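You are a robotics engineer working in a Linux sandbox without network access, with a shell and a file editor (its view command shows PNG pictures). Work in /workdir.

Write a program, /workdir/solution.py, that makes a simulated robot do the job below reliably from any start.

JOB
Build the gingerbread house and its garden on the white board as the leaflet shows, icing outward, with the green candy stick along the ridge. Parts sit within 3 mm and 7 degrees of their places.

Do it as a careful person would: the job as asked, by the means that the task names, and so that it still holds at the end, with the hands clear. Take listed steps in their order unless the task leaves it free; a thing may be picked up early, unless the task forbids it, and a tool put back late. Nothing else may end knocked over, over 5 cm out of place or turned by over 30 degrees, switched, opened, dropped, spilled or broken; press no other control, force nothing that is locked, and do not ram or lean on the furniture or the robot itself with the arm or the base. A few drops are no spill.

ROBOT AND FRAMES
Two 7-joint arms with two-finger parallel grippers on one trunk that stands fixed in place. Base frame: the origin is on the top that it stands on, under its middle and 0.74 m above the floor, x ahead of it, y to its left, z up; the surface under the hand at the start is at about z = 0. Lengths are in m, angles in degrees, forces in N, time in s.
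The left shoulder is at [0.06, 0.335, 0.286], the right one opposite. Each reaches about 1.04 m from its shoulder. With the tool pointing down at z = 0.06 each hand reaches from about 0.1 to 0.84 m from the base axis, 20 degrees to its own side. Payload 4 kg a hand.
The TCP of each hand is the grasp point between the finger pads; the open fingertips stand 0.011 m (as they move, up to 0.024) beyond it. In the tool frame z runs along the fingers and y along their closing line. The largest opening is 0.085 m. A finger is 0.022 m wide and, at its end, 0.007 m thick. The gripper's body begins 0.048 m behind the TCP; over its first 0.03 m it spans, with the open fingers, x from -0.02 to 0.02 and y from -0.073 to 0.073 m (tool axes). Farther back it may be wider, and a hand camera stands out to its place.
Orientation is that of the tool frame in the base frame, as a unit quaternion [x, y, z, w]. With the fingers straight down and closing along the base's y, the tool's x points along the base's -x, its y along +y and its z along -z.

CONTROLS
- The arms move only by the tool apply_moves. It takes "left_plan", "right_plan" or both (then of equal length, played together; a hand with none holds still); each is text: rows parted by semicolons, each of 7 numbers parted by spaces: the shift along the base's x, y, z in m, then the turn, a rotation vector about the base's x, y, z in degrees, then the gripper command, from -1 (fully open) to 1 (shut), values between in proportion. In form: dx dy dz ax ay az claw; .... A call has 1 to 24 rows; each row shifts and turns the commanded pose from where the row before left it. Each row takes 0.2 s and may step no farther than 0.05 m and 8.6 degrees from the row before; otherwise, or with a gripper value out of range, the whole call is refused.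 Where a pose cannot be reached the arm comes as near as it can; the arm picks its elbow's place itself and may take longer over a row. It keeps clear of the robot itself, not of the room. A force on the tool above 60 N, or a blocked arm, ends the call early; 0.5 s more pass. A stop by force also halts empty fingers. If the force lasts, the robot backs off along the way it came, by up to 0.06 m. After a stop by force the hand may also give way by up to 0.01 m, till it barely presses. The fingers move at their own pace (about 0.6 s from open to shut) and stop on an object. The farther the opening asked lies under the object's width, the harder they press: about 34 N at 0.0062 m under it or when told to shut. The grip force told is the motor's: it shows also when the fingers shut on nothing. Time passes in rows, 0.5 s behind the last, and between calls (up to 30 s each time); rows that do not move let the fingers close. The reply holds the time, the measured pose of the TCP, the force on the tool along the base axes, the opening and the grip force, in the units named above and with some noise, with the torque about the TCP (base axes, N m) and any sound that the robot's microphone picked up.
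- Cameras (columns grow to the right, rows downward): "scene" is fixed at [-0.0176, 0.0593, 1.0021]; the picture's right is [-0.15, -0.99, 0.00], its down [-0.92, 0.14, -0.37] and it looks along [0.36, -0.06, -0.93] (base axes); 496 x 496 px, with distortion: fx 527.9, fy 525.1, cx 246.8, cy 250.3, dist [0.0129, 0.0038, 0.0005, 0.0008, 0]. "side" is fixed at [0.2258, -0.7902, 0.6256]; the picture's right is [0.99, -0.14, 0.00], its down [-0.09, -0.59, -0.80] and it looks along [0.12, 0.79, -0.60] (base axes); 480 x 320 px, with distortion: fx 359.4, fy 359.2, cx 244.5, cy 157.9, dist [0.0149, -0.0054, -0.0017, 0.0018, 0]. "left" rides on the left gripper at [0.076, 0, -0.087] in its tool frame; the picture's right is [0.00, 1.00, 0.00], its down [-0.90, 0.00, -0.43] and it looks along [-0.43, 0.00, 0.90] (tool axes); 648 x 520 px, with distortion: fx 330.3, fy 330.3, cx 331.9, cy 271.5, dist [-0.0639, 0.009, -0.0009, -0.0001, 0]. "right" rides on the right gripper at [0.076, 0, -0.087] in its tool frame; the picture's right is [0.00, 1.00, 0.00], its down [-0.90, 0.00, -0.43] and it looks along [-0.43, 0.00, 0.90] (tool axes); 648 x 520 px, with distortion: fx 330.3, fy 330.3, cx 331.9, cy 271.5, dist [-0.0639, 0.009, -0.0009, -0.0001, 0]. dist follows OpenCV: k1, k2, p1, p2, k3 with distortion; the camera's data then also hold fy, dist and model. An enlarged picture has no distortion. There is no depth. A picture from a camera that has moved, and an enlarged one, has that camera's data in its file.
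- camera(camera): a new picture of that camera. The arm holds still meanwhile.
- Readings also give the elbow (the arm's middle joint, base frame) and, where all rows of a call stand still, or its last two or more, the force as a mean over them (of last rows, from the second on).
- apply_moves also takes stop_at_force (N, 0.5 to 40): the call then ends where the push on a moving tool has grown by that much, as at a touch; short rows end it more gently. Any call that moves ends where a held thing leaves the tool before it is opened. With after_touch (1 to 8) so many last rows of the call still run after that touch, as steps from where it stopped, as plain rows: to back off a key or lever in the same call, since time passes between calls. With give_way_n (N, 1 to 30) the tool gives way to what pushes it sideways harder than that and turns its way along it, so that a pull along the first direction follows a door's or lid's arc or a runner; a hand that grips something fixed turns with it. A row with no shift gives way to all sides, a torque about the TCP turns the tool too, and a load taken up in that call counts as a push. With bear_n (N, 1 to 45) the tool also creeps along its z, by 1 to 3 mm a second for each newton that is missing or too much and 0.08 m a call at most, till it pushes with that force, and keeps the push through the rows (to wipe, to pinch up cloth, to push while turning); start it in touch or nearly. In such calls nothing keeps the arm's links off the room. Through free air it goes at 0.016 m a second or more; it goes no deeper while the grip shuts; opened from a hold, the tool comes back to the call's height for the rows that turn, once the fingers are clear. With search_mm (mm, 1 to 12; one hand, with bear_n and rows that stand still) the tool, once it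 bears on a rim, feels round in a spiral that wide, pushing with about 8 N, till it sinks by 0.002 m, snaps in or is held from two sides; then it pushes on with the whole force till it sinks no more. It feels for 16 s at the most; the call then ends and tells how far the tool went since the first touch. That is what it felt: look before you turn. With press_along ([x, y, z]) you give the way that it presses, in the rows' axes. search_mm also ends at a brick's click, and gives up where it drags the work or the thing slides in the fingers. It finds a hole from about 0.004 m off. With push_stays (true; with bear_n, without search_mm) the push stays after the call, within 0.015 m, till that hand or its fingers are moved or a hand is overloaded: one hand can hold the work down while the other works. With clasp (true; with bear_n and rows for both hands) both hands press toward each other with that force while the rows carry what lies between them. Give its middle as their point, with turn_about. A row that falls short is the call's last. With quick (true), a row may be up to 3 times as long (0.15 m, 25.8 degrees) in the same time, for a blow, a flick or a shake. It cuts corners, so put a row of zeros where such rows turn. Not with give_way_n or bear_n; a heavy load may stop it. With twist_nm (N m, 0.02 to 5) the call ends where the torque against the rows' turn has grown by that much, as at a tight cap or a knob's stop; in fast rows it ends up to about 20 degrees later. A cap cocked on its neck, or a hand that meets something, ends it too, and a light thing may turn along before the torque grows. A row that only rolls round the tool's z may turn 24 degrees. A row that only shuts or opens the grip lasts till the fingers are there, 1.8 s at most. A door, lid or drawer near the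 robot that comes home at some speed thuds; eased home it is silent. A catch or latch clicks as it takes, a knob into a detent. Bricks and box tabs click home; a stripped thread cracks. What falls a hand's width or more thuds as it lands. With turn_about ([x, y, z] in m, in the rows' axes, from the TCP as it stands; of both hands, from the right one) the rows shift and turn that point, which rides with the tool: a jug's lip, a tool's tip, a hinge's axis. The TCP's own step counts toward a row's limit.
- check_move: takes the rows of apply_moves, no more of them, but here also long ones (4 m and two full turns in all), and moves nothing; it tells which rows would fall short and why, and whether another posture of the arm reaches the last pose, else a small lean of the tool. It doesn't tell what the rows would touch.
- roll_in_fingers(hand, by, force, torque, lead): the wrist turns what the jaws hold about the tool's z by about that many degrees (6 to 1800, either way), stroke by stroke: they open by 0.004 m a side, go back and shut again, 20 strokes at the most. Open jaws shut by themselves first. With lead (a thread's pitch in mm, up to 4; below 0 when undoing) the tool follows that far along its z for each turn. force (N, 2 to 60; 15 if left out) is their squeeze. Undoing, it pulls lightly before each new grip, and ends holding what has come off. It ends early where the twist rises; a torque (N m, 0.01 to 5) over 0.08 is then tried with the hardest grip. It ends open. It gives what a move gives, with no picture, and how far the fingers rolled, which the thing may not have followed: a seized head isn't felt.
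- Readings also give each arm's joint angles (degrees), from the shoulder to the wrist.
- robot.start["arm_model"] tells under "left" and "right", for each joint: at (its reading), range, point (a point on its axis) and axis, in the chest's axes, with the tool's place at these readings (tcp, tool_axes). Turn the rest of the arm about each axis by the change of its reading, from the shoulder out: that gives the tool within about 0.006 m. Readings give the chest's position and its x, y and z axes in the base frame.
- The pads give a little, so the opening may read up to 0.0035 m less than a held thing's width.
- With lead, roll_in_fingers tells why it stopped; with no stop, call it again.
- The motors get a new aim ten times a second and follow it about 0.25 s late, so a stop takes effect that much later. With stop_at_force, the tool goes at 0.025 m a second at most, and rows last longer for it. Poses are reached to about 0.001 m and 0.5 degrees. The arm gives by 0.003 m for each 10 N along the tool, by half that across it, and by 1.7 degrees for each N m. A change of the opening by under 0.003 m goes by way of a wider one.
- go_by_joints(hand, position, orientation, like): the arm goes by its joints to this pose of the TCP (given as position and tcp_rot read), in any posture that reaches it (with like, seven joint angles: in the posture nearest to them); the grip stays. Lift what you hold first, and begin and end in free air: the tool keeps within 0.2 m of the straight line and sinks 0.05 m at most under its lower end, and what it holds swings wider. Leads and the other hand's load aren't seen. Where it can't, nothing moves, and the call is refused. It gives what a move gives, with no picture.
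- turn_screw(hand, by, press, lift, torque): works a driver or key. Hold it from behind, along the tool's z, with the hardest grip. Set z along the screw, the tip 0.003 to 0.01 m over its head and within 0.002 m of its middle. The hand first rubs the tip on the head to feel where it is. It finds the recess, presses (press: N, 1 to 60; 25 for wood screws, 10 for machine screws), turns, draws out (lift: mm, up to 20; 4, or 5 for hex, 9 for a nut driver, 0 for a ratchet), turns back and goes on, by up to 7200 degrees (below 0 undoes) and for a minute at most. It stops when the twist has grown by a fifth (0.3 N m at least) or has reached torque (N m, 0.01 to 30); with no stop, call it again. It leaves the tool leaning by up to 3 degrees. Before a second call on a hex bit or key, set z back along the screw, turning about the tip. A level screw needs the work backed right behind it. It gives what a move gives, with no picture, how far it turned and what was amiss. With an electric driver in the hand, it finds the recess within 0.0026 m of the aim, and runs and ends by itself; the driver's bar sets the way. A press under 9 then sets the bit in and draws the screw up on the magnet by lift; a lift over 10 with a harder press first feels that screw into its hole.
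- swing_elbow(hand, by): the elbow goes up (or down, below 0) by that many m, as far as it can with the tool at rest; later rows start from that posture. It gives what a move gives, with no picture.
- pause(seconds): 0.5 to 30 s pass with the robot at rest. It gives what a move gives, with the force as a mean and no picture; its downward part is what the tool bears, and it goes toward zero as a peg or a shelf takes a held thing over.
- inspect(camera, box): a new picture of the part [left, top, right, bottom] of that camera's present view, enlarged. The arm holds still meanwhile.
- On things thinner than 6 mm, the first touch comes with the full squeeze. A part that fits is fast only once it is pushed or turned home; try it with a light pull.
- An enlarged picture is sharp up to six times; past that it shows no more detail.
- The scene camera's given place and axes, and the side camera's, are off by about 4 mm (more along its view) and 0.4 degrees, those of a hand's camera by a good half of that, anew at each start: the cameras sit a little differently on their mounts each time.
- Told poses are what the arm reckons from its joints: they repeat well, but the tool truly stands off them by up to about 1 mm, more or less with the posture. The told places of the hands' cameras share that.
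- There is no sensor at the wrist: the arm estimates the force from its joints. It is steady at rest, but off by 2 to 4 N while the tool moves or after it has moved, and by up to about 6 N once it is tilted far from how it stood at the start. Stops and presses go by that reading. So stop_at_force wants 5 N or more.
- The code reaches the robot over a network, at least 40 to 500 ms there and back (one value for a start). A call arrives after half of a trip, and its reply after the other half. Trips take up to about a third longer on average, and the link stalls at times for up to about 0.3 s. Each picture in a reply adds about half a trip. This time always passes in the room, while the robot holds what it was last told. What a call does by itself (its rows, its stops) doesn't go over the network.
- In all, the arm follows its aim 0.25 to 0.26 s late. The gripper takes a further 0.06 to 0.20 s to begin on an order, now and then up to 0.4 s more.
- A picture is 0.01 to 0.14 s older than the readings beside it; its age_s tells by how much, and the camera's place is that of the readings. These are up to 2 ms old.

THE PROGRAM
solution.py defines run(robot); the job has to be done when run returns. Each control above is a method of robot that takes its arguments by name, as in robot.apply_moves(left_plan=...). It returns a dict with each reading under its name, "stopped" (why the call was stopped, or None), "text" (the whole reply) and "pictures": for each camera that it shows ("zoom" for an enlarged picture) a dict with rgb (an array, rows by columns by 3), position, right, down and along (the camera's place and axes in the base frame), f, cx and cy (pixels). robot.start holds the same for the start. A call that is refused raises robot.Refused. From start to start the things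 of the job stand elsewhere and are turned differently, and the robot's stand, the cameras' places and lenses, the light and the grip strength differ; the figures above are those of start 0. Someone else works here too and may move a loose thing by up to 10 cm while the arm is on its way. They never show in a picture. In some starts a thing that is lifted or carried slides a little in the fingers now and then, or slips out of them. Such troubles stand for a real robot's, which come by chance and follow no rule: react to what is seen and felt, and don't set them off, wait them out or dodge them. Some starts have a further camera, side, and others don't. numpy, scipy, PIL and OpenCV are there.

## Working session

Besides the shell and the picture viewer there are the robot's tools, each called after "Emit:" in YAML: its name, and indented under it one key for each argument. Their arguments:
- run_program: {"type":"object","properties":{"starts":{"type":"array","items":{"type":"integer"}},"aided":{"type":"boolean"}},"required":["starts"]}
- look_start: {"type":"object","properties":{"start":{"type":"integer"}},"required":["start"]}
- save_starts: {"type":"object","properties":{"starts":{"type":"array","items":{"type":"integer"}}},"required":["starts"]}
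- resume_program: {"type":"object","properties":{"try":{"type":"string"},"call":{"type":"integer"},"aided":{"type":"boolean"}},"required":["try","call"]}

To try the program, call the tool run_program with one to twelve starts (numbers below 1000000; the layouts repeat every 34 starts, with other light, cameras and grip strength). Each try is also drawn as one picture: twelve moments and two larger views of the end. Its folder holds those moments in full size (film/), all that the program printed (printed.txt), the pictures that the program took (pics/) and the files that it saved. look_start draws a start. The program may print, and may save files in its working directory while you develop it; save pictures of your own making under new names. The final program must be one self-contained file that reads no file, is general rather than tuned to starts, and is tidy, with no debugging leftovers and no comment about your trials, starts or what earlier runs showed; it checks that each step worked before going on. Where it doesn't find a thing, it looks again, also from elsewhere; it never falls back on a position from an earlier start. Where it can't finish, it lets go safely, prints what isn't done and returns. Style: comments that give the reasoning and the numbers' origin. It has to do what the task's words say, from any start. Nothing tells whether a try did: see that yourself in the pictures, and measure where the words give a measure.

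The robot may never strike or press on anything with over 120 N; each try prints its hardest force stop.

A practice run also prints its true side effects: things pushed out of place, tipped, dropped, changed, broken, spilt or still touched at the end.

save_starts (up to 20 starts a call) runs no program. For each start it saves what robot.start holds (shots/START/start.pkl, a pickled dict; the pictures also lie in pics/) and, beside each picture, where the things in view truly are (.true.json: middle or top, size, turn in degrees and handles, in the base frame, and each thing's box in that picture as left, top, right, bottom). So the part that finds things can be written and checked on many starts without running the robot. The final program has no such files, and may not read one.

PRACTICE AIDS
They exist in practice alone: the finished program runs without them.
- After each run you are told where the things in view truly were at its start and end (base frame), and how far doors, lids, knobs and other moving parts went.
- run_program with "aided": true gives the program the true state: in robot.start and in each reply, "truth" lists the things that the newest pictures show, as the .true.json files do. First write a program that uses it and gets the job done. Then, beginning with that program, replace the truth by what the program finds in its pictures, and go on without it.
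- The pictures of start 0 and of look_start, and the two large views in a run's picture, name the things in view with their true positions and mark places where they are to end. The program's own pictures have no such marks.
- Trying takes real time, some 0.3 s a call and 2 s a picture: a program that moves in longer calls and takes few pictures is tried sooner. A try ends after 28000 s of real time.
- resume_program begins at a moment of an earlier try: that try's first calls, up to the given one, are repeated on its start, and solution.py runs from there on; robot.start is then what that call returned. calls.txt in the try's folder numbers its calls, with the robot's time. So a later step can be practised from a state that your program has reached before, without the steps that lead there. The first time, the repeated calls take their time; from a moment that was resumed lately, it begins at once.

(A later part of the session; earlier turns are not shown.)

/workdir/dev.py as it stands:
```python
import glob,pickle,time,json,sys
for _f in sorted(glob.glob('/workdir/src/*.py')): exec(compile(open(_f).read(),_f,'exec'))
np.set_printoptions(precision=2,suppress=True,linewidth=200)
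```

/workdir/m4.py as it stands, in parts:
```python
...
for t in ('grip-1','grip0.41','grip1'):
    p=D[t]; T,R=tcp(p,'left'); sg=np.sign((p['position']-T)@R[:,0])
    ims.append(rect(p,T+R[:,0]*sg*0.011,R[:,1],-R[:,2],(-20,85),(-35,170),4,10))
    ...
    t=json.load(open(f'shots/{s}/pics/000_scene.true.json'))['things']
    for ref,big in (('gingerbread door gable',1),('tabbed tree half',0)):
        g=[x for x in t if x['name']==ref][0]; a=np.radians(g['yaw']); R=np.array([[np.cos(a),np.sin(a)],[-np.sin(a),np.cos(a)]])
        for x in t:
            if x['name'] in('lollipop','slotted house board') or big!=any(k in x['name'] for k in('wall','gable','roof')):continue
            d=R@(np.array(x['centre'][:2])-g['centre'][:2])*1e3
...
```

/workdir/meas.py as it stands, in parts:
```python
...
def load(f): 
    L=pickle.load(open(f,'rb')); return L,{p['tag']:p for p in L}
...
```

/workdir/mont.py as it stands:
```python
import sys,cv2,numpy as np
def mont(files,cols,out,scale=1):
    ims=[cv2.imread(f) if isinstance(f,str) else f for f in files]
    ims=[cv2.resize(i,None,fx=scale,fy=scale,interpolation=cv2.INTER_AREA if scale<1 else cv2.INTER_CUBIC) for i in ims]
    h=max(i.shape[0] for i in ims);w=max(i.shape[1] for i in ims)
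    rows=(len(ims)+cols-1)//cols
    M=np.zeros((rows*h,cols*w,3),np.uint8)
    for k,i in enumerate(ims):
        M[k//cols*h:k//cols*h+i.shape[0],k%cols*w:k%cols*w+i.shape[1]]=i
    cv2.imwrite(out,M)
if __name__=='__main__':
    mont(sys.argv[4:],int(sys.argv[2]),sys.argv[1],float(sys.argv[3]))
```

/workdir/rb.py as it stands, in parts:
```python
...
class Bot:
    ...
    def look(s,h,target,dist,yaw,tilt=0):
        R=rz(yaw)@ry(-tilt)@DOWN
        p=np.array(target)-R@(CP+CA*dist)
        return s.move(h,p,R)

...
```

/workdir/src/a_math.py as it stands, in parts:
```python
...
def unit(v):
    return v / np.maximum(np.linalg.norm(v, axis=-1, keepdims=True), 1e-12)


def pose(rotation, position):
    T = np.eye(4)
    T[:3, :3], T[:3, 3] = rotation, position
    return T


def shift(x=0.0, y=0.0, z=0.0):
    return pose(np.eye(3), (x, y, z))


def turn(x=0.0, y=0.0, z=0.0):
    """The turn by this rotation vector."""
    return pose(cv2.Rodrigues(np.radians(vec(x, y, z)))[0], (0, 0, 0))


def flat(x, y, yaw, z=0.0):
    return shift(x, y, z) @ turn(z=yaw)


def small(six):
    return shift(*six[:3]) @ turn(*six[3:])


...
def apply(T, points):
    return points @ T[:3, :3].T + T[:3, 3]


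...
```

View /workdir/v/m1.png

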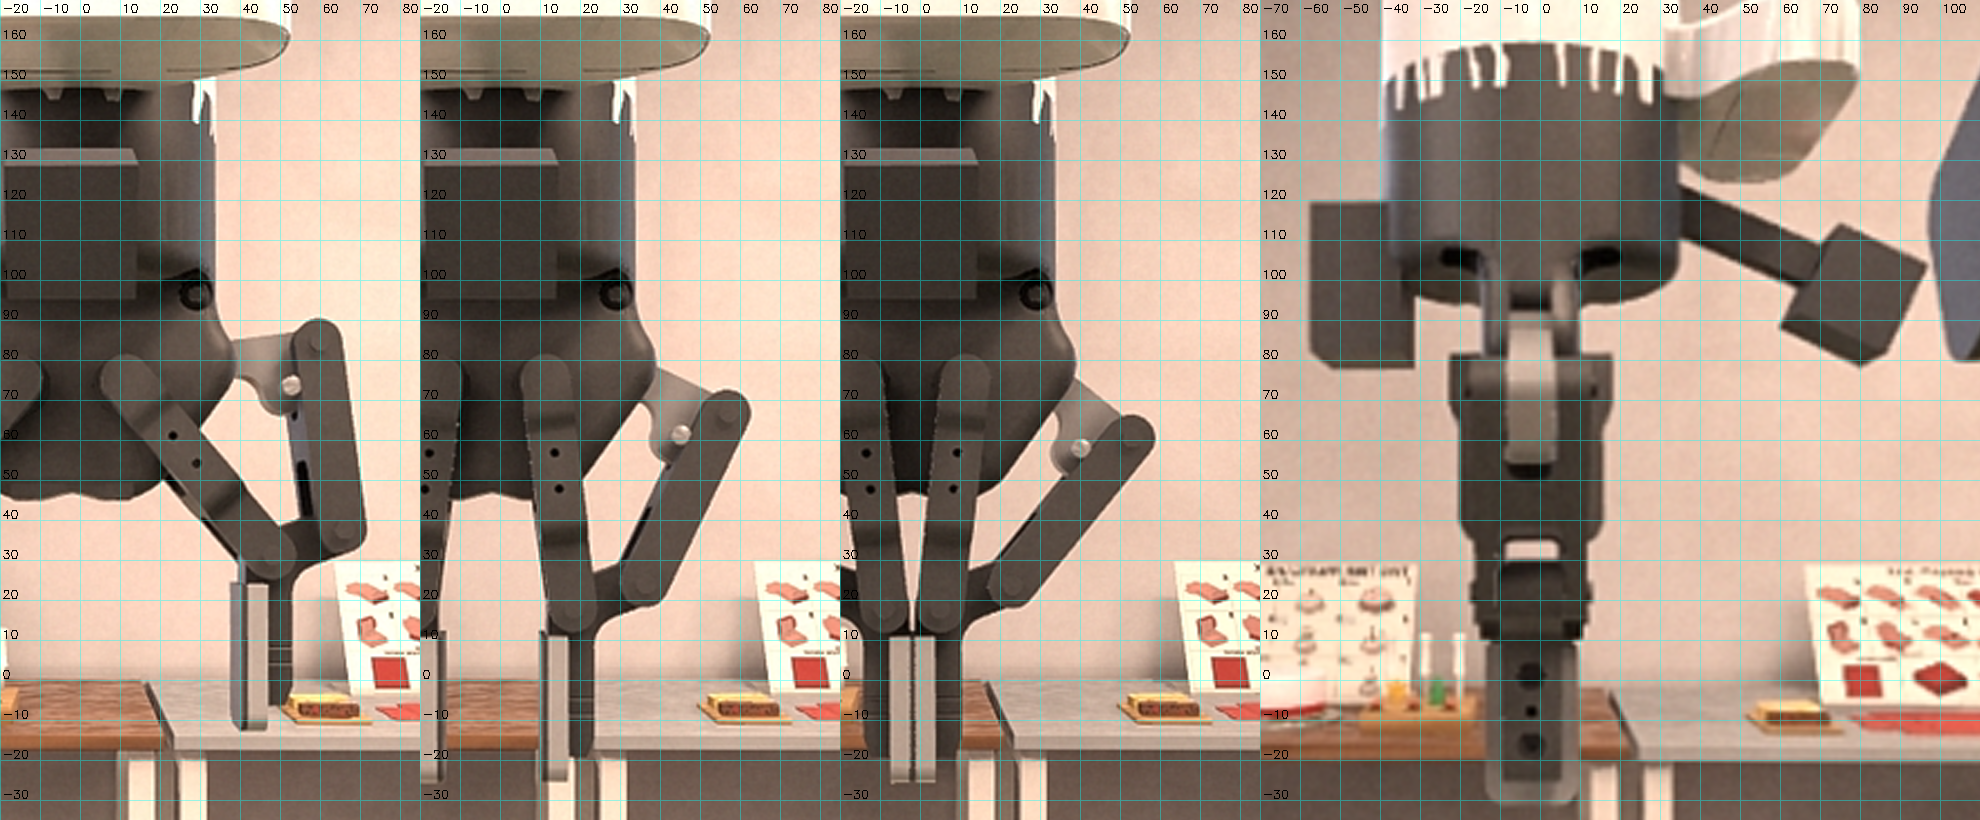

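```bash
cd /workdir; cat > src/b_shapes.py <<'E'
# ---------------------------------------------------------------- the kit
# All sizes were measured in close pictures of the parts. A plate's frame has x along it, z up from the
# line that it rests on, and its iced face looking along -y.

COLOURS = {"table": (88, 112, 86), "board": (195, 190, 180), "hole": (105, 98, 90), "wood": (170, 128, 72),
           "ginger": (130, 76, 38), "green": (40, 105, 50), "red": (160, 32, 38), "pink": (175, 135, 130),
           "white": (195, 195, 190), "yellow": (205, 160, 25), "paper": (190, 178, 155), "dark": (40, 40, 40),
           "pad": (100, 98, 98), "robot": (185, 180, 178)}
MATERIALS = list(COLOURS)
PLATE = 3.3  # half of a plate's thickness


class Shape:
    """Flat faces for drawing, with their edges for fitting, and boxes for keeping clear of it."""

    def __init__(self):
        self.faces, self.boxes, self.marks = [], [], []

    def prism(self, loops, half, material, T=np.eye(4), front=None):
        """An outline in x and z (anticlockwise; holes after it, clockwise), this thick along y."""
        near, far = ([apply(T, np.insert(np.array(loop, float), 1, y, 1)) for loop in loops] for y in (-half, half))
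        self.faces += [(near, front or material), ([loop[::-1] for loop in far], material)]
        for a, b in zip(near, far):
            self.faces += [([np.array([a[k], a[k - 1], b[k - 1], b[k]])], material) for k in range(len(a))]
        return self

    def block(self, low, high, material, T=np.eye(4)):
        loop = [(low[0], low[2]), (high[0], low[2]), (high[0], high[2]), (low[0], high[2])]
        return self.prism([loop], (high[1] - low[1]) / 2, material, T @ shift(y=(high[1] + low[1]) / 2))

    def tube(self, path, radii, material, T=np.eye(4), sides=14):
        """A round body along a path in x and z."""
        path = np.insert(np.array(path, float), 1, 0, 1)
        across = np.cross(vec(0, 1, 0), unit(np.gradient(path, axis=0)))
        angles = np.linspace(0, 2 * np.pi, sides, endpoint=False)[:, None]
        rings = [apply(T, p + r * (np.cos(angles) * u + np.sin(angles) * vec(0, 1, 0)))
                 for p, u, r in zip(path, across, np.broadcast_to(radii, len(path)))]
        self.faces += [([rings[0][::-1]], material), ([rings[-1]], material)]
        for a, b in zip(rings, rings[1:]):
            self.faces += [([np.array([a[k - 1], a[k], b[k], b[k - 1]])], material) for k in range(sides)]
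        return self

    def box(self, low, high, T=np.eye(4)):
        self.boxes.append((T @ shift(*np.add(low, high) / 2), np.subtract(high, low) / 2))
        return self

    def slabs(self, *spans):
        """Boxes of a plate's thickness, each given as half width, bottom and top."""
        for half, bottom, top in spans:
            self.box((-half, -PLATE, bottom), (half, PLATE, top))
        return self

    def finish(self):
        self.normals = np.array([unit(np.cross(f[0], np.roll(f[0], -1, 0)).sum(0)) for f, _ in self.faces])
        self.offsets = np.array([n @ f[0][0] for n, (f, _) in zip(self.normals, self.faces)])
        self.materials = np.array([MATERIALS.index(m) for _, m in self.faces])
        found = {}
        for i, (loops, _) in enumerate(self.faces):
            for loop in loops:
                for a, b in zip(loop, np.roll(loop, -1, 0)):
                    found.setdefault(frozenset((tuple(a.round(3)), tuple(b.round(3)))), []).append((a, b, i))
        pairs = [e for e in found.values() if len(e) == 2]
        self.edges = np.array([e[0][:2] for e in pairs])
        self.edge_faces = np.array([(e[0][2], e[1][2]) for e in pairs])
        self.sharp = (self.normals[self.edge_faces[:, 0]] * self.normals[self.edge_faces[:, 1]]).sum(1) < 0.6
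        self.corners = np.unique(self.edges.reshape(-1, 3), axis=0)
        self.middle = (self.corners.min(0) + self.corners.max(0)) / 2
        self.radius = np.linalg.norm(self.corners - self.middle, axis=1).max()
        return self


def mirrored(half):
    """The whole outline from its right half, given from the bottom up."""
    left = [(-x, z) for x, z in half[::-1] if x > 0]
    return list(half) + left


def arc(x, z, radius, start, end, count):
    angles = np.radians(np.linspace(start, end, count))
    return list(zip(x + radius * np.cos(angles), z + radius * np.sin(angles)))


def rounded(x, z, radius, middle=0.0):
    """A rectangle of these half sizes with round corners."""
    return mirrored(arc(x - radius, middle - z + radius, radius, -90, 0, 4)
                    + arc(x - radius, middle + z - radius, radius, 0, 90, 4))


def tab(half):
    return [(half - 1.5, -10), (half, -8), (half, 0)]


APEX = 105.5  # the gables' peak over the board; their slopes fall at 45 degrees
SLOPE = shift(z=APEX) @ turn(y=45)  # x down the right-hand slope, z out of it


def gable(doorway):
    lug = apply(SLOPE, vec((61, 0, 0), (61, 0, 7.5), (59.5, 0, 10), (48.5, 0, 10), (47, 0, 7.5), (47, 0, 0)))
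    half = [(35, 0), (36.2, 2.5), (36.2, 29.5), (43.8, 29.5), (43.8, 2.5), (45, 0), (56, 0), (56, APEX - 56)]
    half = doorway + half + [(x, z) for x, _, z in lug] + [(0, APEX)]
    shape = Shape().prism([mirrored(half)], PLATE, "ginger").slabs((56, 0, APEX - 56))
    shape.box((0, -PLATE, -66), (66, PLATE, 0), SLOPE)
    for side in (np.eye(4), turn(z=180)):
        shape.box((60, -PLATE, -30), (79, PLATE, 0), side @ SLOPE).box((47, -PLATE, 0), (61, PLATE, 10), side @ SLOPE)
    return shape.finish()


def kit():
    boughs = [(31, 0), (31, 4), (19, 24.2), (24.7, 24.2), (14, 45), (18.7, 45)]
    wall = tab(25) + [(60, 0), (60, 59), (50, 59), (48.8, 56.5), (48.8, 29.5), (41.2, 29.5), (41.2, 56.5), (40, 59)]
    fence = tab(18) + [(28, 0), (28, 26), (21, 34), (14, 26), (7, 34), (0, 26)]
    tabbed = tab(15) + boughs + [(9.6, 62), (5, 62), (3.8, 59.5), (3.8, 31)]
    pointed = [(3.8, 31), (3.8, 2.5), (5, 0)] + boughs + [(0, 80)]
    lug_holes = [[(x - 4.2, 29), (x - 4.2, 44.4), (x + 4.2, 44.4), (x + 4.2, 29)] for x in (-45, 45)]
    hook = [(12.5 - x, z) for x, z in arc(0, 65, 12.5, 0, 180, 9)]
    ball = np.radians(np.linspace(11, 172, 11))
    return {
        "wall": Shape().prism([mirrored(wall)], PLATE, "ginger").slabs((60, 0, 59), (25, -10, 0)).finish(),
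        "door gable": gable(arc(0, 28, 13, 84, 0, 6) + [(13, 0)]),
        "window gable": gable([]),
        "roof": Shape().prism([rounded(68, 45, 3, 45)] + lug_holes, PLATE, "ginger").slabs((68, 0, 90)).finish(),
        "door": Shape().prism([mirrored(tab(11) + [(16, 0)] + arc(0, 30, 16, 0, 82, 6))], PLATE, "ginger")
                       .slabs((16, 0, 38), (11, -10, 46)).finish(),
        "fence": Shape().prism([mirrored(fence)], PLATE, "ginger").slabs((28, 0, 34), (18, -10, 0)).finish(),
        "tabbed tree": Shape().prism([mirrored(tabbed)], PLATE, "ginger")
                              .slabs((15, -10, 0), (31, 0, 14), (25, 14, 34), (19, 34, 53), (14, 53, 62)).finish(),
        "pointed tree": Shape().prism([mirrored(pointed)], PLATE, "ginger")
                               .slabs((31, 0, 14), (25, 14, 34), (19, 34, 53), (14, 53, 66), (7, 66, 80)).finish(),
        # The round parts stand on their origin. A cane's hook points along x.
        "cane": Shape().tube([(0, 0)] + hook + [(25, 59)], 4, "pink")
                       .box((-4, -4, 0), (4, 4, 70)).box((-4, -4, 59), (29, 4, 81.5)).finish(),
        "stick": Shape().tube([(0, 0), (0, 130)], 5.5, "white").box((-5.5, -5.5, 0), (5.5, 5.5, 130)).finish(),
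        "lollipop": Shape().tube([(0, 0), (0, 54.3)], 2.5, "white")
                           .tube([(0, z) for z in 67 - 13 * np.cos(ball)], 13 * np.sin(ball), "yellow")
                           .box((-2.5, -2.5, 0), (2.5, 2.5, 55)).box((-12, -12, 55), (12, 12, 79)).finish(),
    }


def slab(half_x, half_y, height, radius, material):
    """A board or rack; its origin is the middle of its top."""
    shape = Shape().prism([rounded(half_x, half_y, radius)], height / 2, material, shift(z=-height / 2) @ turn(x=-90))
    return shape.box((-half_x, -half_y, -height), (half_x, half_y, 0))


def board():
    shape = slab(130, 100, 20, 5, "board")
    slots = [(-65, 25, 3.8, 25.6), (15, 25, 3.8, 25.6), (86, 35, 15.6, 3.8), (-25, -30, 11.6, 3.8),
             (-79, -82, 18.6, 3.8), (29, -82, 18.6, 3.8)]
    loops = [[(x - a, y - b), (x + a, y - b), (x + a, y + b), (x - a, y + b)] for x, y, a, b in slots]
    loops += [arc(x, y, radius, 0, 330, 12) for x, y, radius in ((-55, -58, 4.4), (5, -58, 4.4), (95, -60, 3))]
    # The openings look dark from the foot of their 1.2 mm chamfer on.
    shape.marks = [np.insert(np.array(loop, float), 2, -1.2, 1) for loop in loops]
    return shape.finish()


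SHAPES = kit()
SHAPES["board"] = board()
SHAPES["large rack"] = slab(80, 135, 22, 4, "wood").finish()
SHAPES["small rack"] = slab(75, 135, 22, 4, "wood").finish()
# The leaflet is A3 and leans back by 30 degrees on a stand; its origin is the middle of its lower edge.
SHAPES["leaflet"] = (Shape().block((-210, 0, 0), (210, 4, 297), "paper", turn(x=-30))
                     .box((-210, 0, 0), (210, 6, 297), turn(x=-30)).box((-190, 60, 0), (190, 200, 120)).finish())
REST_HEIGHT = {"board": 20, "large rack": 22, "small rack": 22, "leaflet": 0}

# Where the kit's parts stand in the racks: in a row 46 mm apart, on their shoulders or 11 mm deep.
RACK_PLACES = {
    "large rack": [("wall", shift(0, -115)), ("wall", shift(0, -69)),
                   ("door gable", shift(0, -23, -11)), ("window gable", shift(0, 23, -11)),
                   ("roof", shift(0, 69, -11)), ("roof", shift(0, 115, -11))],
    "small rack": [("door", shift(-30, -115)), ("fence", shift(-30, -69)), ("fence", shift(-30, -23)),
                   ("tabbed tree", shift(-30, 23)), ("pointed tree", shift(-30, 69, -11)),
                   ("cane", flat(45, -51, 90, -18) @ turn(y=2.5)), ("cane", flat(45, 9, 90, -18) @ turn(y=2.5)),
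                   ("stick", shift(45, 69, -18))],
}


def finger_tip(width):
    """How far the fingertips stand beyond the TCP: each finger swings on a link 57.1 mm long."""
    return np.sqrt(57.1 ** 2 - (width / 2 - 5) ** 2) - 32.5


def finger_links(width):
    """Ends (y, z) of the inner and the outer link of the finger on the +y side."""
    inner, tip = width / 2, finger_tip(width)
    elbow = (np.interp(width, (0, 25, 85), (55, 58, 61)), np.interp(width, (0, 25, 85), (-60, -66, -85)))
    return vec((inner + 8.2, tip - 43), (13.2, -75)), vec((inner + 25, tip - 49), elbow)


def finger_pads(width):
    shape, tip = Shape(), finger_tip(width)
    outline = mirrored([(11, tip - 37.5)] + arc(6, tip - 5, 5, 0, 90, 4))
    for side in (1, -1):
        shape.prism([outline], 3.25, "pad", shift(y=side * (width / 2 + 3.25)))
    return shape.finish()


def finger_bodies(width):
    """What else of the gripper its own camera sees; drawn a little large, since it only hides things."""
    shape, inner, tip = Shape(), width / 2, finger_tip(width)
    for side in (np.eye(4), turn(z=180)):
        shape.block((-8, inner + 6.5, tip - 45), (8, inner + 14, tip - 6), "dark", side)
        shape.block((-8, inner + 6.5, tip - 56), (8, inner + 31, tip - 38), "dark", side)
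        for (a, b), half in zip(finger_links(width), (19, 8)):
            along = unit(b - a)
            frame = pose(np.array([(1, 0, 0), (0, along[1], -along[0]), (0, *along)]).T, (0, *a))
            shape.block((-half, -7, -6), (half, 7, np.linalg.norm(b - a) + 6), "dark", side @ frame)
    return shape.block((-14, -25, -70), (14, 25, -45), "dark").finish()
E
cat > src/d_vision.py <<'E'
# ---------------------------------------------------------------- pictures, and fitting shapes to them

class View:
    """A picture without distortion, and the pose of the camera that took it."""

    def __init__(self, picture):
        self.f, self.centre = picture["f"], vec(picture["cx"], picture["cy"])
        rgb = np.ascontiguousarray(picture["rgb"])
        if picture.get("dist") is not None:
            ideal = np.array([(self.f, 0, picture["cx"]), (0, self.f, picture["cy"]), (0, 0, 1)])
            real = ideal.copy()
            real[1, 1] = picture.get("fy", self.f)
            rgb = cv2.undistort(rgb, real, np.array(picture["dist"], float), None, ideal)
        self.rgb = rgb.astype(np.float32)
        self.size = vec(*rgb.shape[1::-1])
        axes = np.array([picture["right"], picture["down"], picture["along"]]).T
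        self.T = pose(Rotation.from_matrix(axes).as_matrix(), 1000 * np.array(picture["position"]))

    def pixels(self, seen):
        """Pixels of points that are given in the camera's frame."""
        return self.centre + self.f * seen[..., :2] / np.maximum(seen[..., 2:], 1e-3)

    def project(self, points):
        return self.pixels(apply(inv(self.T), points))

    def inside(self, pixels, margin=0):
        return ((pixels >= margin) & (pixels <= self.size - 1 - margin)).all(-1)

    def rays(self, pixels):
        pixels = np.asarray(pixels, float)
        return np.concatenate([(pixels - self.centre) / self.f, np.ones_like(pixels[..., :1])], -1) @ self.T[:3, :3].T

    def on_level(self, pixels, z):
        rays = self.rays(pixels)
        return self.T[:3, 3] + rays * (z - self.T[2, 3]) / np.minimum(rays[..., 2:], -1e-3)

    def colours(self, pixels):
        maps = np.asarray(pixels, np.float32)
        return cv2.remap(self.rgb, maps[..., 0], maps[..., 1], cv2.INTER_LINEAR, borderMode=cv2.BORDER_REPLICATE)


def clipped(loop, near=15.0):
    """The part of a loop that lies before the camera."""
    if loop[:, 2].min() >= near:
        return loop
    kept = []
    for a, b in zip(loop, np.roll(loop, -1, 0)):
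        if a[2] >= near:
            kept.append(a)
        if (a[2] >= near) != (b[2] >= near):
            kept.append(a + (b - a) * (near - a[2]) / (b[2] - a[2]))
    return np.array(kept).reshape(-1, 3)


def render(view, bodies):
    """For each pixel: one over the depth, the number of the body (-1: the table) and its material.

    bodies are pairs of a shape and its pose in the camera's frame.
    """
    width, height = view.size.astype(int)
    nearness = np.zeros((height, width), np.float32)
    which, material = np.full((height, width), -1, np.int16), np.zeros((height, width), np.int8)
    us = ((np.arange(width) - view.centre[0]) / view.f).astype(np.float32)
    vs = ((np.arange(height) - view.centre[1]) / view.f).astype(np.float32)
    for number, (shape, T) in enumerate(bodies):
        normals = shape.normals @ T[:3, :3].T
        offsets = shape.offsets + normals @ T[:3, 3]
        for i in np.flatnonzero(offsets < -1e-3):
            loops = [np.clip(view.pixels(c), -2e4, 2e4) for c in (clipped(apply(T, p)) for p in shape.faces[i][0])
                     if len(c)]
            if not loops:
                continue
            x0, y0 = np.maximum(np.floor(loops[0].min(0)), 0).astype(int)
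            x1, y1 = np.minimum(np.ceil(loops[0].max(0)) + 1, view.size).astype(int)
            if x1 <= x0 or y1 <= y0:
                continue
            mask = np.zeros((y1 - y0, x1 - x0), np.uint8)
            cv2.fillPoly(mask, [np.round((p - (x0, y0)) * 16).astype(np.int32) for p in loops], 1, shift=4)
            a, b, c = normals[i] / offsets[i]
            depths = np.maximum(apply(T, shape.faces[i][0][0])[:, 2], 15)
            near = np.clip(a * us[x0:x1] + b * vs[y0:y1, None] + c, 1 / depths.max(), 1 / depths.min())
            area = np.s_[y0:y1, x0:x1]
            front = (mask > 0) & (near > nearness[area])
            nearness[area][front], which[area][front], material[area][front] = near[front], number, shape.materials[i]
    return nearness, which, material


# Differences of log colour don't depend on exposure or colour cast. Brightness counts least, since
# shadows change it as much as materials do.
FEATURES = vec((1, -1, 0), (0, 0.6, -0.6), (0.12, 0.17, 0.06))
SIGNATURES = np.log(np.array(list(COLOURS.values())) + 8.0) @ FEATURES.T


class Edges:
    """Points on the visible edges of some bodies, and the colour steps found near each in a picture."""

    def __init__(self, view, bodies, tracked, reach):
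        self.view = view
        nearness, which, material = render(view, bodies)
        parts = [(np.full(len(p[0]), k), *p) for k in tracked for p in [self.outline(view, *bodies[k])]]
        body, points, ways, marks = (np.concatenate(column) for column in zip(*parts))
        poses = np.array([T for _, T in bodies])[body]
        seen = np.einsum("nij,nj->ni", poses[:, :3, :3], points) + poses[:, :3, 3]
        pixels = view.pixels(seen)
        along = unit(view.pixels(seen + 0.1 * np.einsum("nij,nj->ni", poses[:, :3, :3], ways)) - pixels)
        normals = np.c_[-along[:, 1], along[:, 0]]
        keep = view.inside(pixels, 5) & (seen[:, 2] > 20)
        body, points, marks, seen, pixels, normals = (a[keep] for a in (body, points, marks, seen, pixels, normals))

        # What the drawing shows on the two sides tells whether an edge is visible, and how it should look.
        sides = [tuple(np.round(pixels + s * normals).astype(int).T[::-1]) for s in (-2.5, 2.5)]
        slack = 3 + 8 * seen[:, 2] / view.f
        hidden = [(nearness[s] > 1 / np.maximum(seen[:, 2] - np.where(which[s] == body, 3 * slack, slack), 1))
                  for s in sides]
        own = [which[s] == body for s in sides]
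        before, after = material[sides[0]], material[sides[1]]
        keep = ~hidden[0] & ~hidden[1] & np.where(marks, own[0] & own[1], own[0] | own[1])
        before = np.where(marks, MATERIALS.index("hole"), before)
        self.body, self.points, self.normals = body[keep], points[keep], normals[keep]
        self.pixels, self.scale = pixels[keep], seen[keep, 2] / view.f
        self.contrast = SIGNATURES[after[keep]] - SIGNATURES[before[keep]]
        self.distinct = np.linalg.norm(self.contrast, axis=1) > 0.05
        self.search(reach)

    @staticmethod
    def outline(view, shape, T):
        """Points every 5 pixels on creases, silhouettes and marks, with the edges' directions."""
        eye = inv(T)[:3, 3]
        facing = (shape.normals @ eye > shape.offsets)[shape.edge_faces]
        edges = shape.edges[(facing[:, 0] != facing[:, 1]) | (facing[:, 0] & shape.sharp)]
        count = len(edges)
        edges = np.concatenate([edges] + [np.stack([m, np.roll(m, -1, 0)], 1) for m in shape.marks])
        ends = np.clip(view.pixels(apply(T, edges)), -2000, 2600)
        lengths = np.linalg.norm(ends[:, 1] - ends[:, 0], axis=1)
        counts = np.where(lengths > 1.5, np.ceil(lengths / 5), 0).astype(int)
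        edge = np.repeat(np.arange(len(edges)), counts)
        part = (np.arange(len(edge)) - np.repeat(np.cumsum(counts) - counts, counts) + 0.5) / counts[edge]
        ways = edges[edge, 1] - edges[edge, 0]
        return edges[edge, 0] + part[:, None] * ways, unit(ways), edge >= count

    def search(self, reach):
        """The peaks of the expected colour step along each normal: their offsets (pixels) and merits."""
        self.offsets = self.merits = np.zeros((len(self.pixels), 1))
        if not len(self.pixels):
            return
        span = int(np.clip(reach / np.median(self.scale), 3, 70)) + 4
        steps = np.arange(-span, span + 1.0)
        line = self.pixels[:, None] + steps[:, None] * self.normals[:, None]
        along = np.c_[self.normals[:, 1], -self.normals[:, 0]][:, None]
        profile = sum(self.view.colours(line + s * along) for s in (-1.2, 0, 1.2)) / 3
        slope = gaussian_filter1d(profile, 1.0, 1, order=1) / (gaussian_filter1d(profile, 3.0, 1) + 8) @ FEATURES.T
        answer = np.where(self.distinct[:, None], np.einsum("nsk,nk->ns", slope, unit(self.contrast)),
                          np.abs(slope[..., 2]))
        a, b, c = answer[:, :-2], answer[:, 1:-1], answer[:, 2:]
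        peak = (b > a) & (b >= c) & (b > 0.006)
        self.offsets = steps[1:-1] + np.where(peak, 0.5 * (c - a) / np.maximum(2 * b - a - c, 1e-9), 0)
        self.merits = np.where(peak, b ** 2 / (b ** 2 + 0.02 ** 2) * np.sqrt(np.abs(b) / b.max(1, keepdims=True)
                                                                             .clip(1e-6)), 0)

    def shifts(self, bodies):
        """How far (pixels) each point lies along its normal when the bodies have these poses."""
        poses = np.array([T for _, T in bodies])[self.body]
        seen = np.einsum("nij,nj->ni", poses[:, :3, :3], self.points) + poses[:, :3, 3]
        return ((self.view.pixels(seen) - self.pixels) * self.normals).sum(1)

    def match(self, shifts, width):
        """The likeliest peak for each point: its distance (mm) and its weight (0 to 1)."""
        misses = (self.offsets - shifts[:, None]) * self.scale[:, None]
        weights = self.merits * np.exp(-0.5 * (misses / np.hypot(width, 0.8 * self.scale)[:, None]) ** 2)
        best = np.arange(len(shifts)), weights.argmax(1)
        return misses[best], weights[best]


class Fit:
    """Finds the numbers x for which drawn edges lie on the edges in the pictures.

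    scene(x, k) gives the bodies in the frame of view k's camera; the first `tracked` of them are fitted,
    the others only hide things or lie behind them. sigma is how far each number is expected to be from 0.
    Each of the widths (mm) is one round, from coarse to fine.
    """

    def __init__(self, views, scene, tracked, sigma, widths):
        sigma = np.array(sigma, float)
        self.x = np.zeros(len(sigma))
        for width in widths:
            self.edges = [Edges(v, scene(self.x, k), range(tracked), 2.5 * width) for k, v in enumerate(views)]

            def shifts(x):
                return [e.shifts(scene(x, k)) for k, e in enumerate(self.edges)]

            def in_mm(values):
                return np.concatenate([v * e.scale for v, e in zip(values, self.edges)])

            here = in_mm(shifts(self.x))
            J = np.array([(in_mm(shifts(self.x + 0.05 * d)) - here) / 0.05 for d in np.eye(len(sigma))]).T
            # Neighbouring points err together: 10 mm of edge count as one measurement of 0.25 mm.
            trust = np.concatenate([np.where(e.distinct, 1, 0.5) * 5 * e.scale / 10 / (0.25 ** 2 + (0.3 * e.scale) ** 2)
                                    for e in self.edges])
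            for narrow in np.linspace(1, 0.5, 6):
                matches = [e.match(s, width * narrow) for e, s in zip(self.edges, shifts(self.x))]
                misses, weights = (np.concatenate(column) for column in zip(*matches))
                W = J.T * (weights * trust)
                self.information = W @ J + np.diag(sigma ** -2.0)
                self.x = self.x + np.linalg.solve(self.information, W @ misses - self.x / sigma ** 2)
        self.matches = [e.match(s, 0.5) for e, s in zip(self.edges, shifts(self.x))]

    def support(self, body=None):
        """The share of a body's distinct edges that the pictures confirm, and their length (mm)."""
        found = length = 0.0
        for edges, (_, weights) in zip(self.edges, self.matches):
            lengths = 5 * edges.scale * edges.distinct * (body is None or edges.body == body)
            found, length = found + lengths @ (weights > 0.12), length + lengths.sum()
        return found / max(length, 1e-6), length
E
cat >> dev.py <<'E'
def overlay(fit,k=0,scale=2,flip=False):
    e=fit.edges[k]; im=cv2.resize(e.view.rgb[:,:,::-1].astype(np.uint8),None,fx=scale,fy=scale,interpolation=cv2.INTER_CUBIC)
    m,w=fit.matches[k]
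    for p,ww,d in zip(e.pixels,w,e.distinct):
        c=((0,255,0) if ww>0.12 else (0,0,255)) if d else ((255,255,0) if ww>0.12 else (255,0,255))
        cv2.circle(im,tuple(np.round(((p+.5)*scale-.5)*16).astype(int)),int(8*scale),c,-1,cv2.LINE_AA,4)
    return np.ascontiguousarray(im[::-1,::-1]) if flip else im
def tool(st,h): return pose(Rotation.from_quat(st[h+'_tcp_rot']).as_matrix(),1000*np.array(st[h+'_position']))
from mont import mont
E
cat > t1.py <<'E'
from dev import *
L=pickle.load(open('runs/004_start0/ex1.pkl','rb'))
for tag in ('board','boardz'):
  P=[p for p in L if p['tag']==tag]; V=[View(p) for p in P]; TT=[tool(p['state'],'left') for p in P]
  for v,T in list(zip(V,TT))[:3]: m=inv(T)@v.T; print(m[:3,3],Rotation.from_matrix(m[:3,:3]).as_rotvec(degrees=True))
  mount=inv(TT[0])@V[0].T
  pads,fb=finger_pads(85.2),finger_bodies(85.2)
  B=flat(398,39,89,20); L1=flat(360,269,-89,22)@shift(0,23); S1=flat(335,-192,-99,22)@shift(30,-23)
  ctx=[(SHAPES['large rack'],L1),(SHAPES['small rack'],S1)]+[(SHAPES[n],L1@T) for n,T in RACK_PLACES['large rack']]
  def scene(x,k):
    cam=V[k].T@inv(mount)@small(x[10+6*k:16+6*k])@mount@small(x[4:10]); ic=inv(cam); im=inv(mount@small(x[4:10]))
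    return [(SHAPES['board'],ic@B@small([x[0],x[1],x[2],0,0,x[3]])),(pads,im),(fb,im)]+[(s,ic@T) for s,T in ctx]
  t=time.time()
  f=Fit(V,scene,1,[3,3,.5,1,2,2,2,.3,.3,.3]+[.5,.5,.5,.08,.08,.08]*len(V),[3,1.5,.7,.5])
  print(time.time()-t,f.x[:4],f.x[4:10],f.support(0),np.sqrt(np.diag(np.linalg.inv(f.information)))[:10]); print(f.x[10:].reshape(-1,6))
mont([overlay(f,k,1.5) for k in (0,1,3,5)],2,'v/m1.png')
E
python3 t1.py
```

```text
[ 75.9   -0.15 -86.5 ] [-19.9  -20.04  88.38]
[ 75.58  -0.06 -86.74] [-19.84 -20.11  88.24]
[ 75.71  -0.03 -86.77] [-19.89 -19.94  88.39]
1.0456664562225342 [-0.48  0.05 -0.19 -0.34] [-0.   -1.2   0.13  0.03 -0.16  0.06] (np.float64(0.9978312382765653), np.float64(17537.053400247416)) [0.18 0.18 0.44 0.16 0.25 0.24 0.44 0.03 0.06 0.15]
[[-0.42  0.15 -0.04  0.02  0.04  0.02]
 [ 0.11  0.16  0.17  0.03  0.05  0.01]
 [ 0.15 -0.05 -0.06  0.   -0.04  0.02]
 [ 0.03  0.11 -0.21  0.02 -0.01 -0.04]
 [ 0.3  -0.   -0.05 -0.02  0.06  0.02]
 [ 0.01 -0.05 -0.05 -0.04 -0.03 -0.02]
 [-0.27  0.15  0.37 -0.04 -0.01 -0.01]
 [ 0.02 -0.16  0.1   0.04 -0.    0.03]
 [ 0.07 -0.11  0.07  0.01 -0.03  0.01]
 [ 0.26 -0.02 -0.27  0.03  0.01 -0.01]
 [-0.18 -0.19 -0.   -0.03 -0.03 -0.03]]
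[ 75.5   -0.25 -86.6 ] [-19.91 -20.06  88.4 ]
[ 75.49  -0.06 -86.77] [-19.85 -20.12  88.23]
[ 75.64   0.04 -86.87] [-19.88 -19.94  88.45]
0.9877660274505615 [-0.32 -0.02 -0.16 -0.31] [-0.2  -1.16  0.09  0.08 -0.13  0.06] (np.float64(1.0000000000000002), np.float64(16086.745333926669)) [0.18 0.18 0.44 0.15 0.25 0.24 0.44 0.03 0.06 0.15]
[[-0.13  0.18 -0.   -0.03  0.06 -0.01]
 [ 0.18  0.18  0.12  0.    0.03 -0.  ]
 [ 0.   -0.09 -0.09 -0.01 -0.02  0.01]
 [-0.03  0.08 -0.1   0.04 -0.07 -0.01]
 [ 0.09  0.08  0.06 -0.02  0.02  0.  ]
 [ 0.18  0.03 -0.26  0.02 -0.06  0.02]
 [-0.16  0.01  0.18 -0.01 -0.03 -0.02]
 [-0.11 -0.27  0.03 -0.    0.01  0.  ]
 [ 0.03 -0.03  0.11 -0.    0.02 -0.  ]
 [ 0.21 -0.08 -0.04  0.03  0.06 -0.01]
 [-0.2  -0.11  0.04 -0.02 -0.03  0.02]]
```

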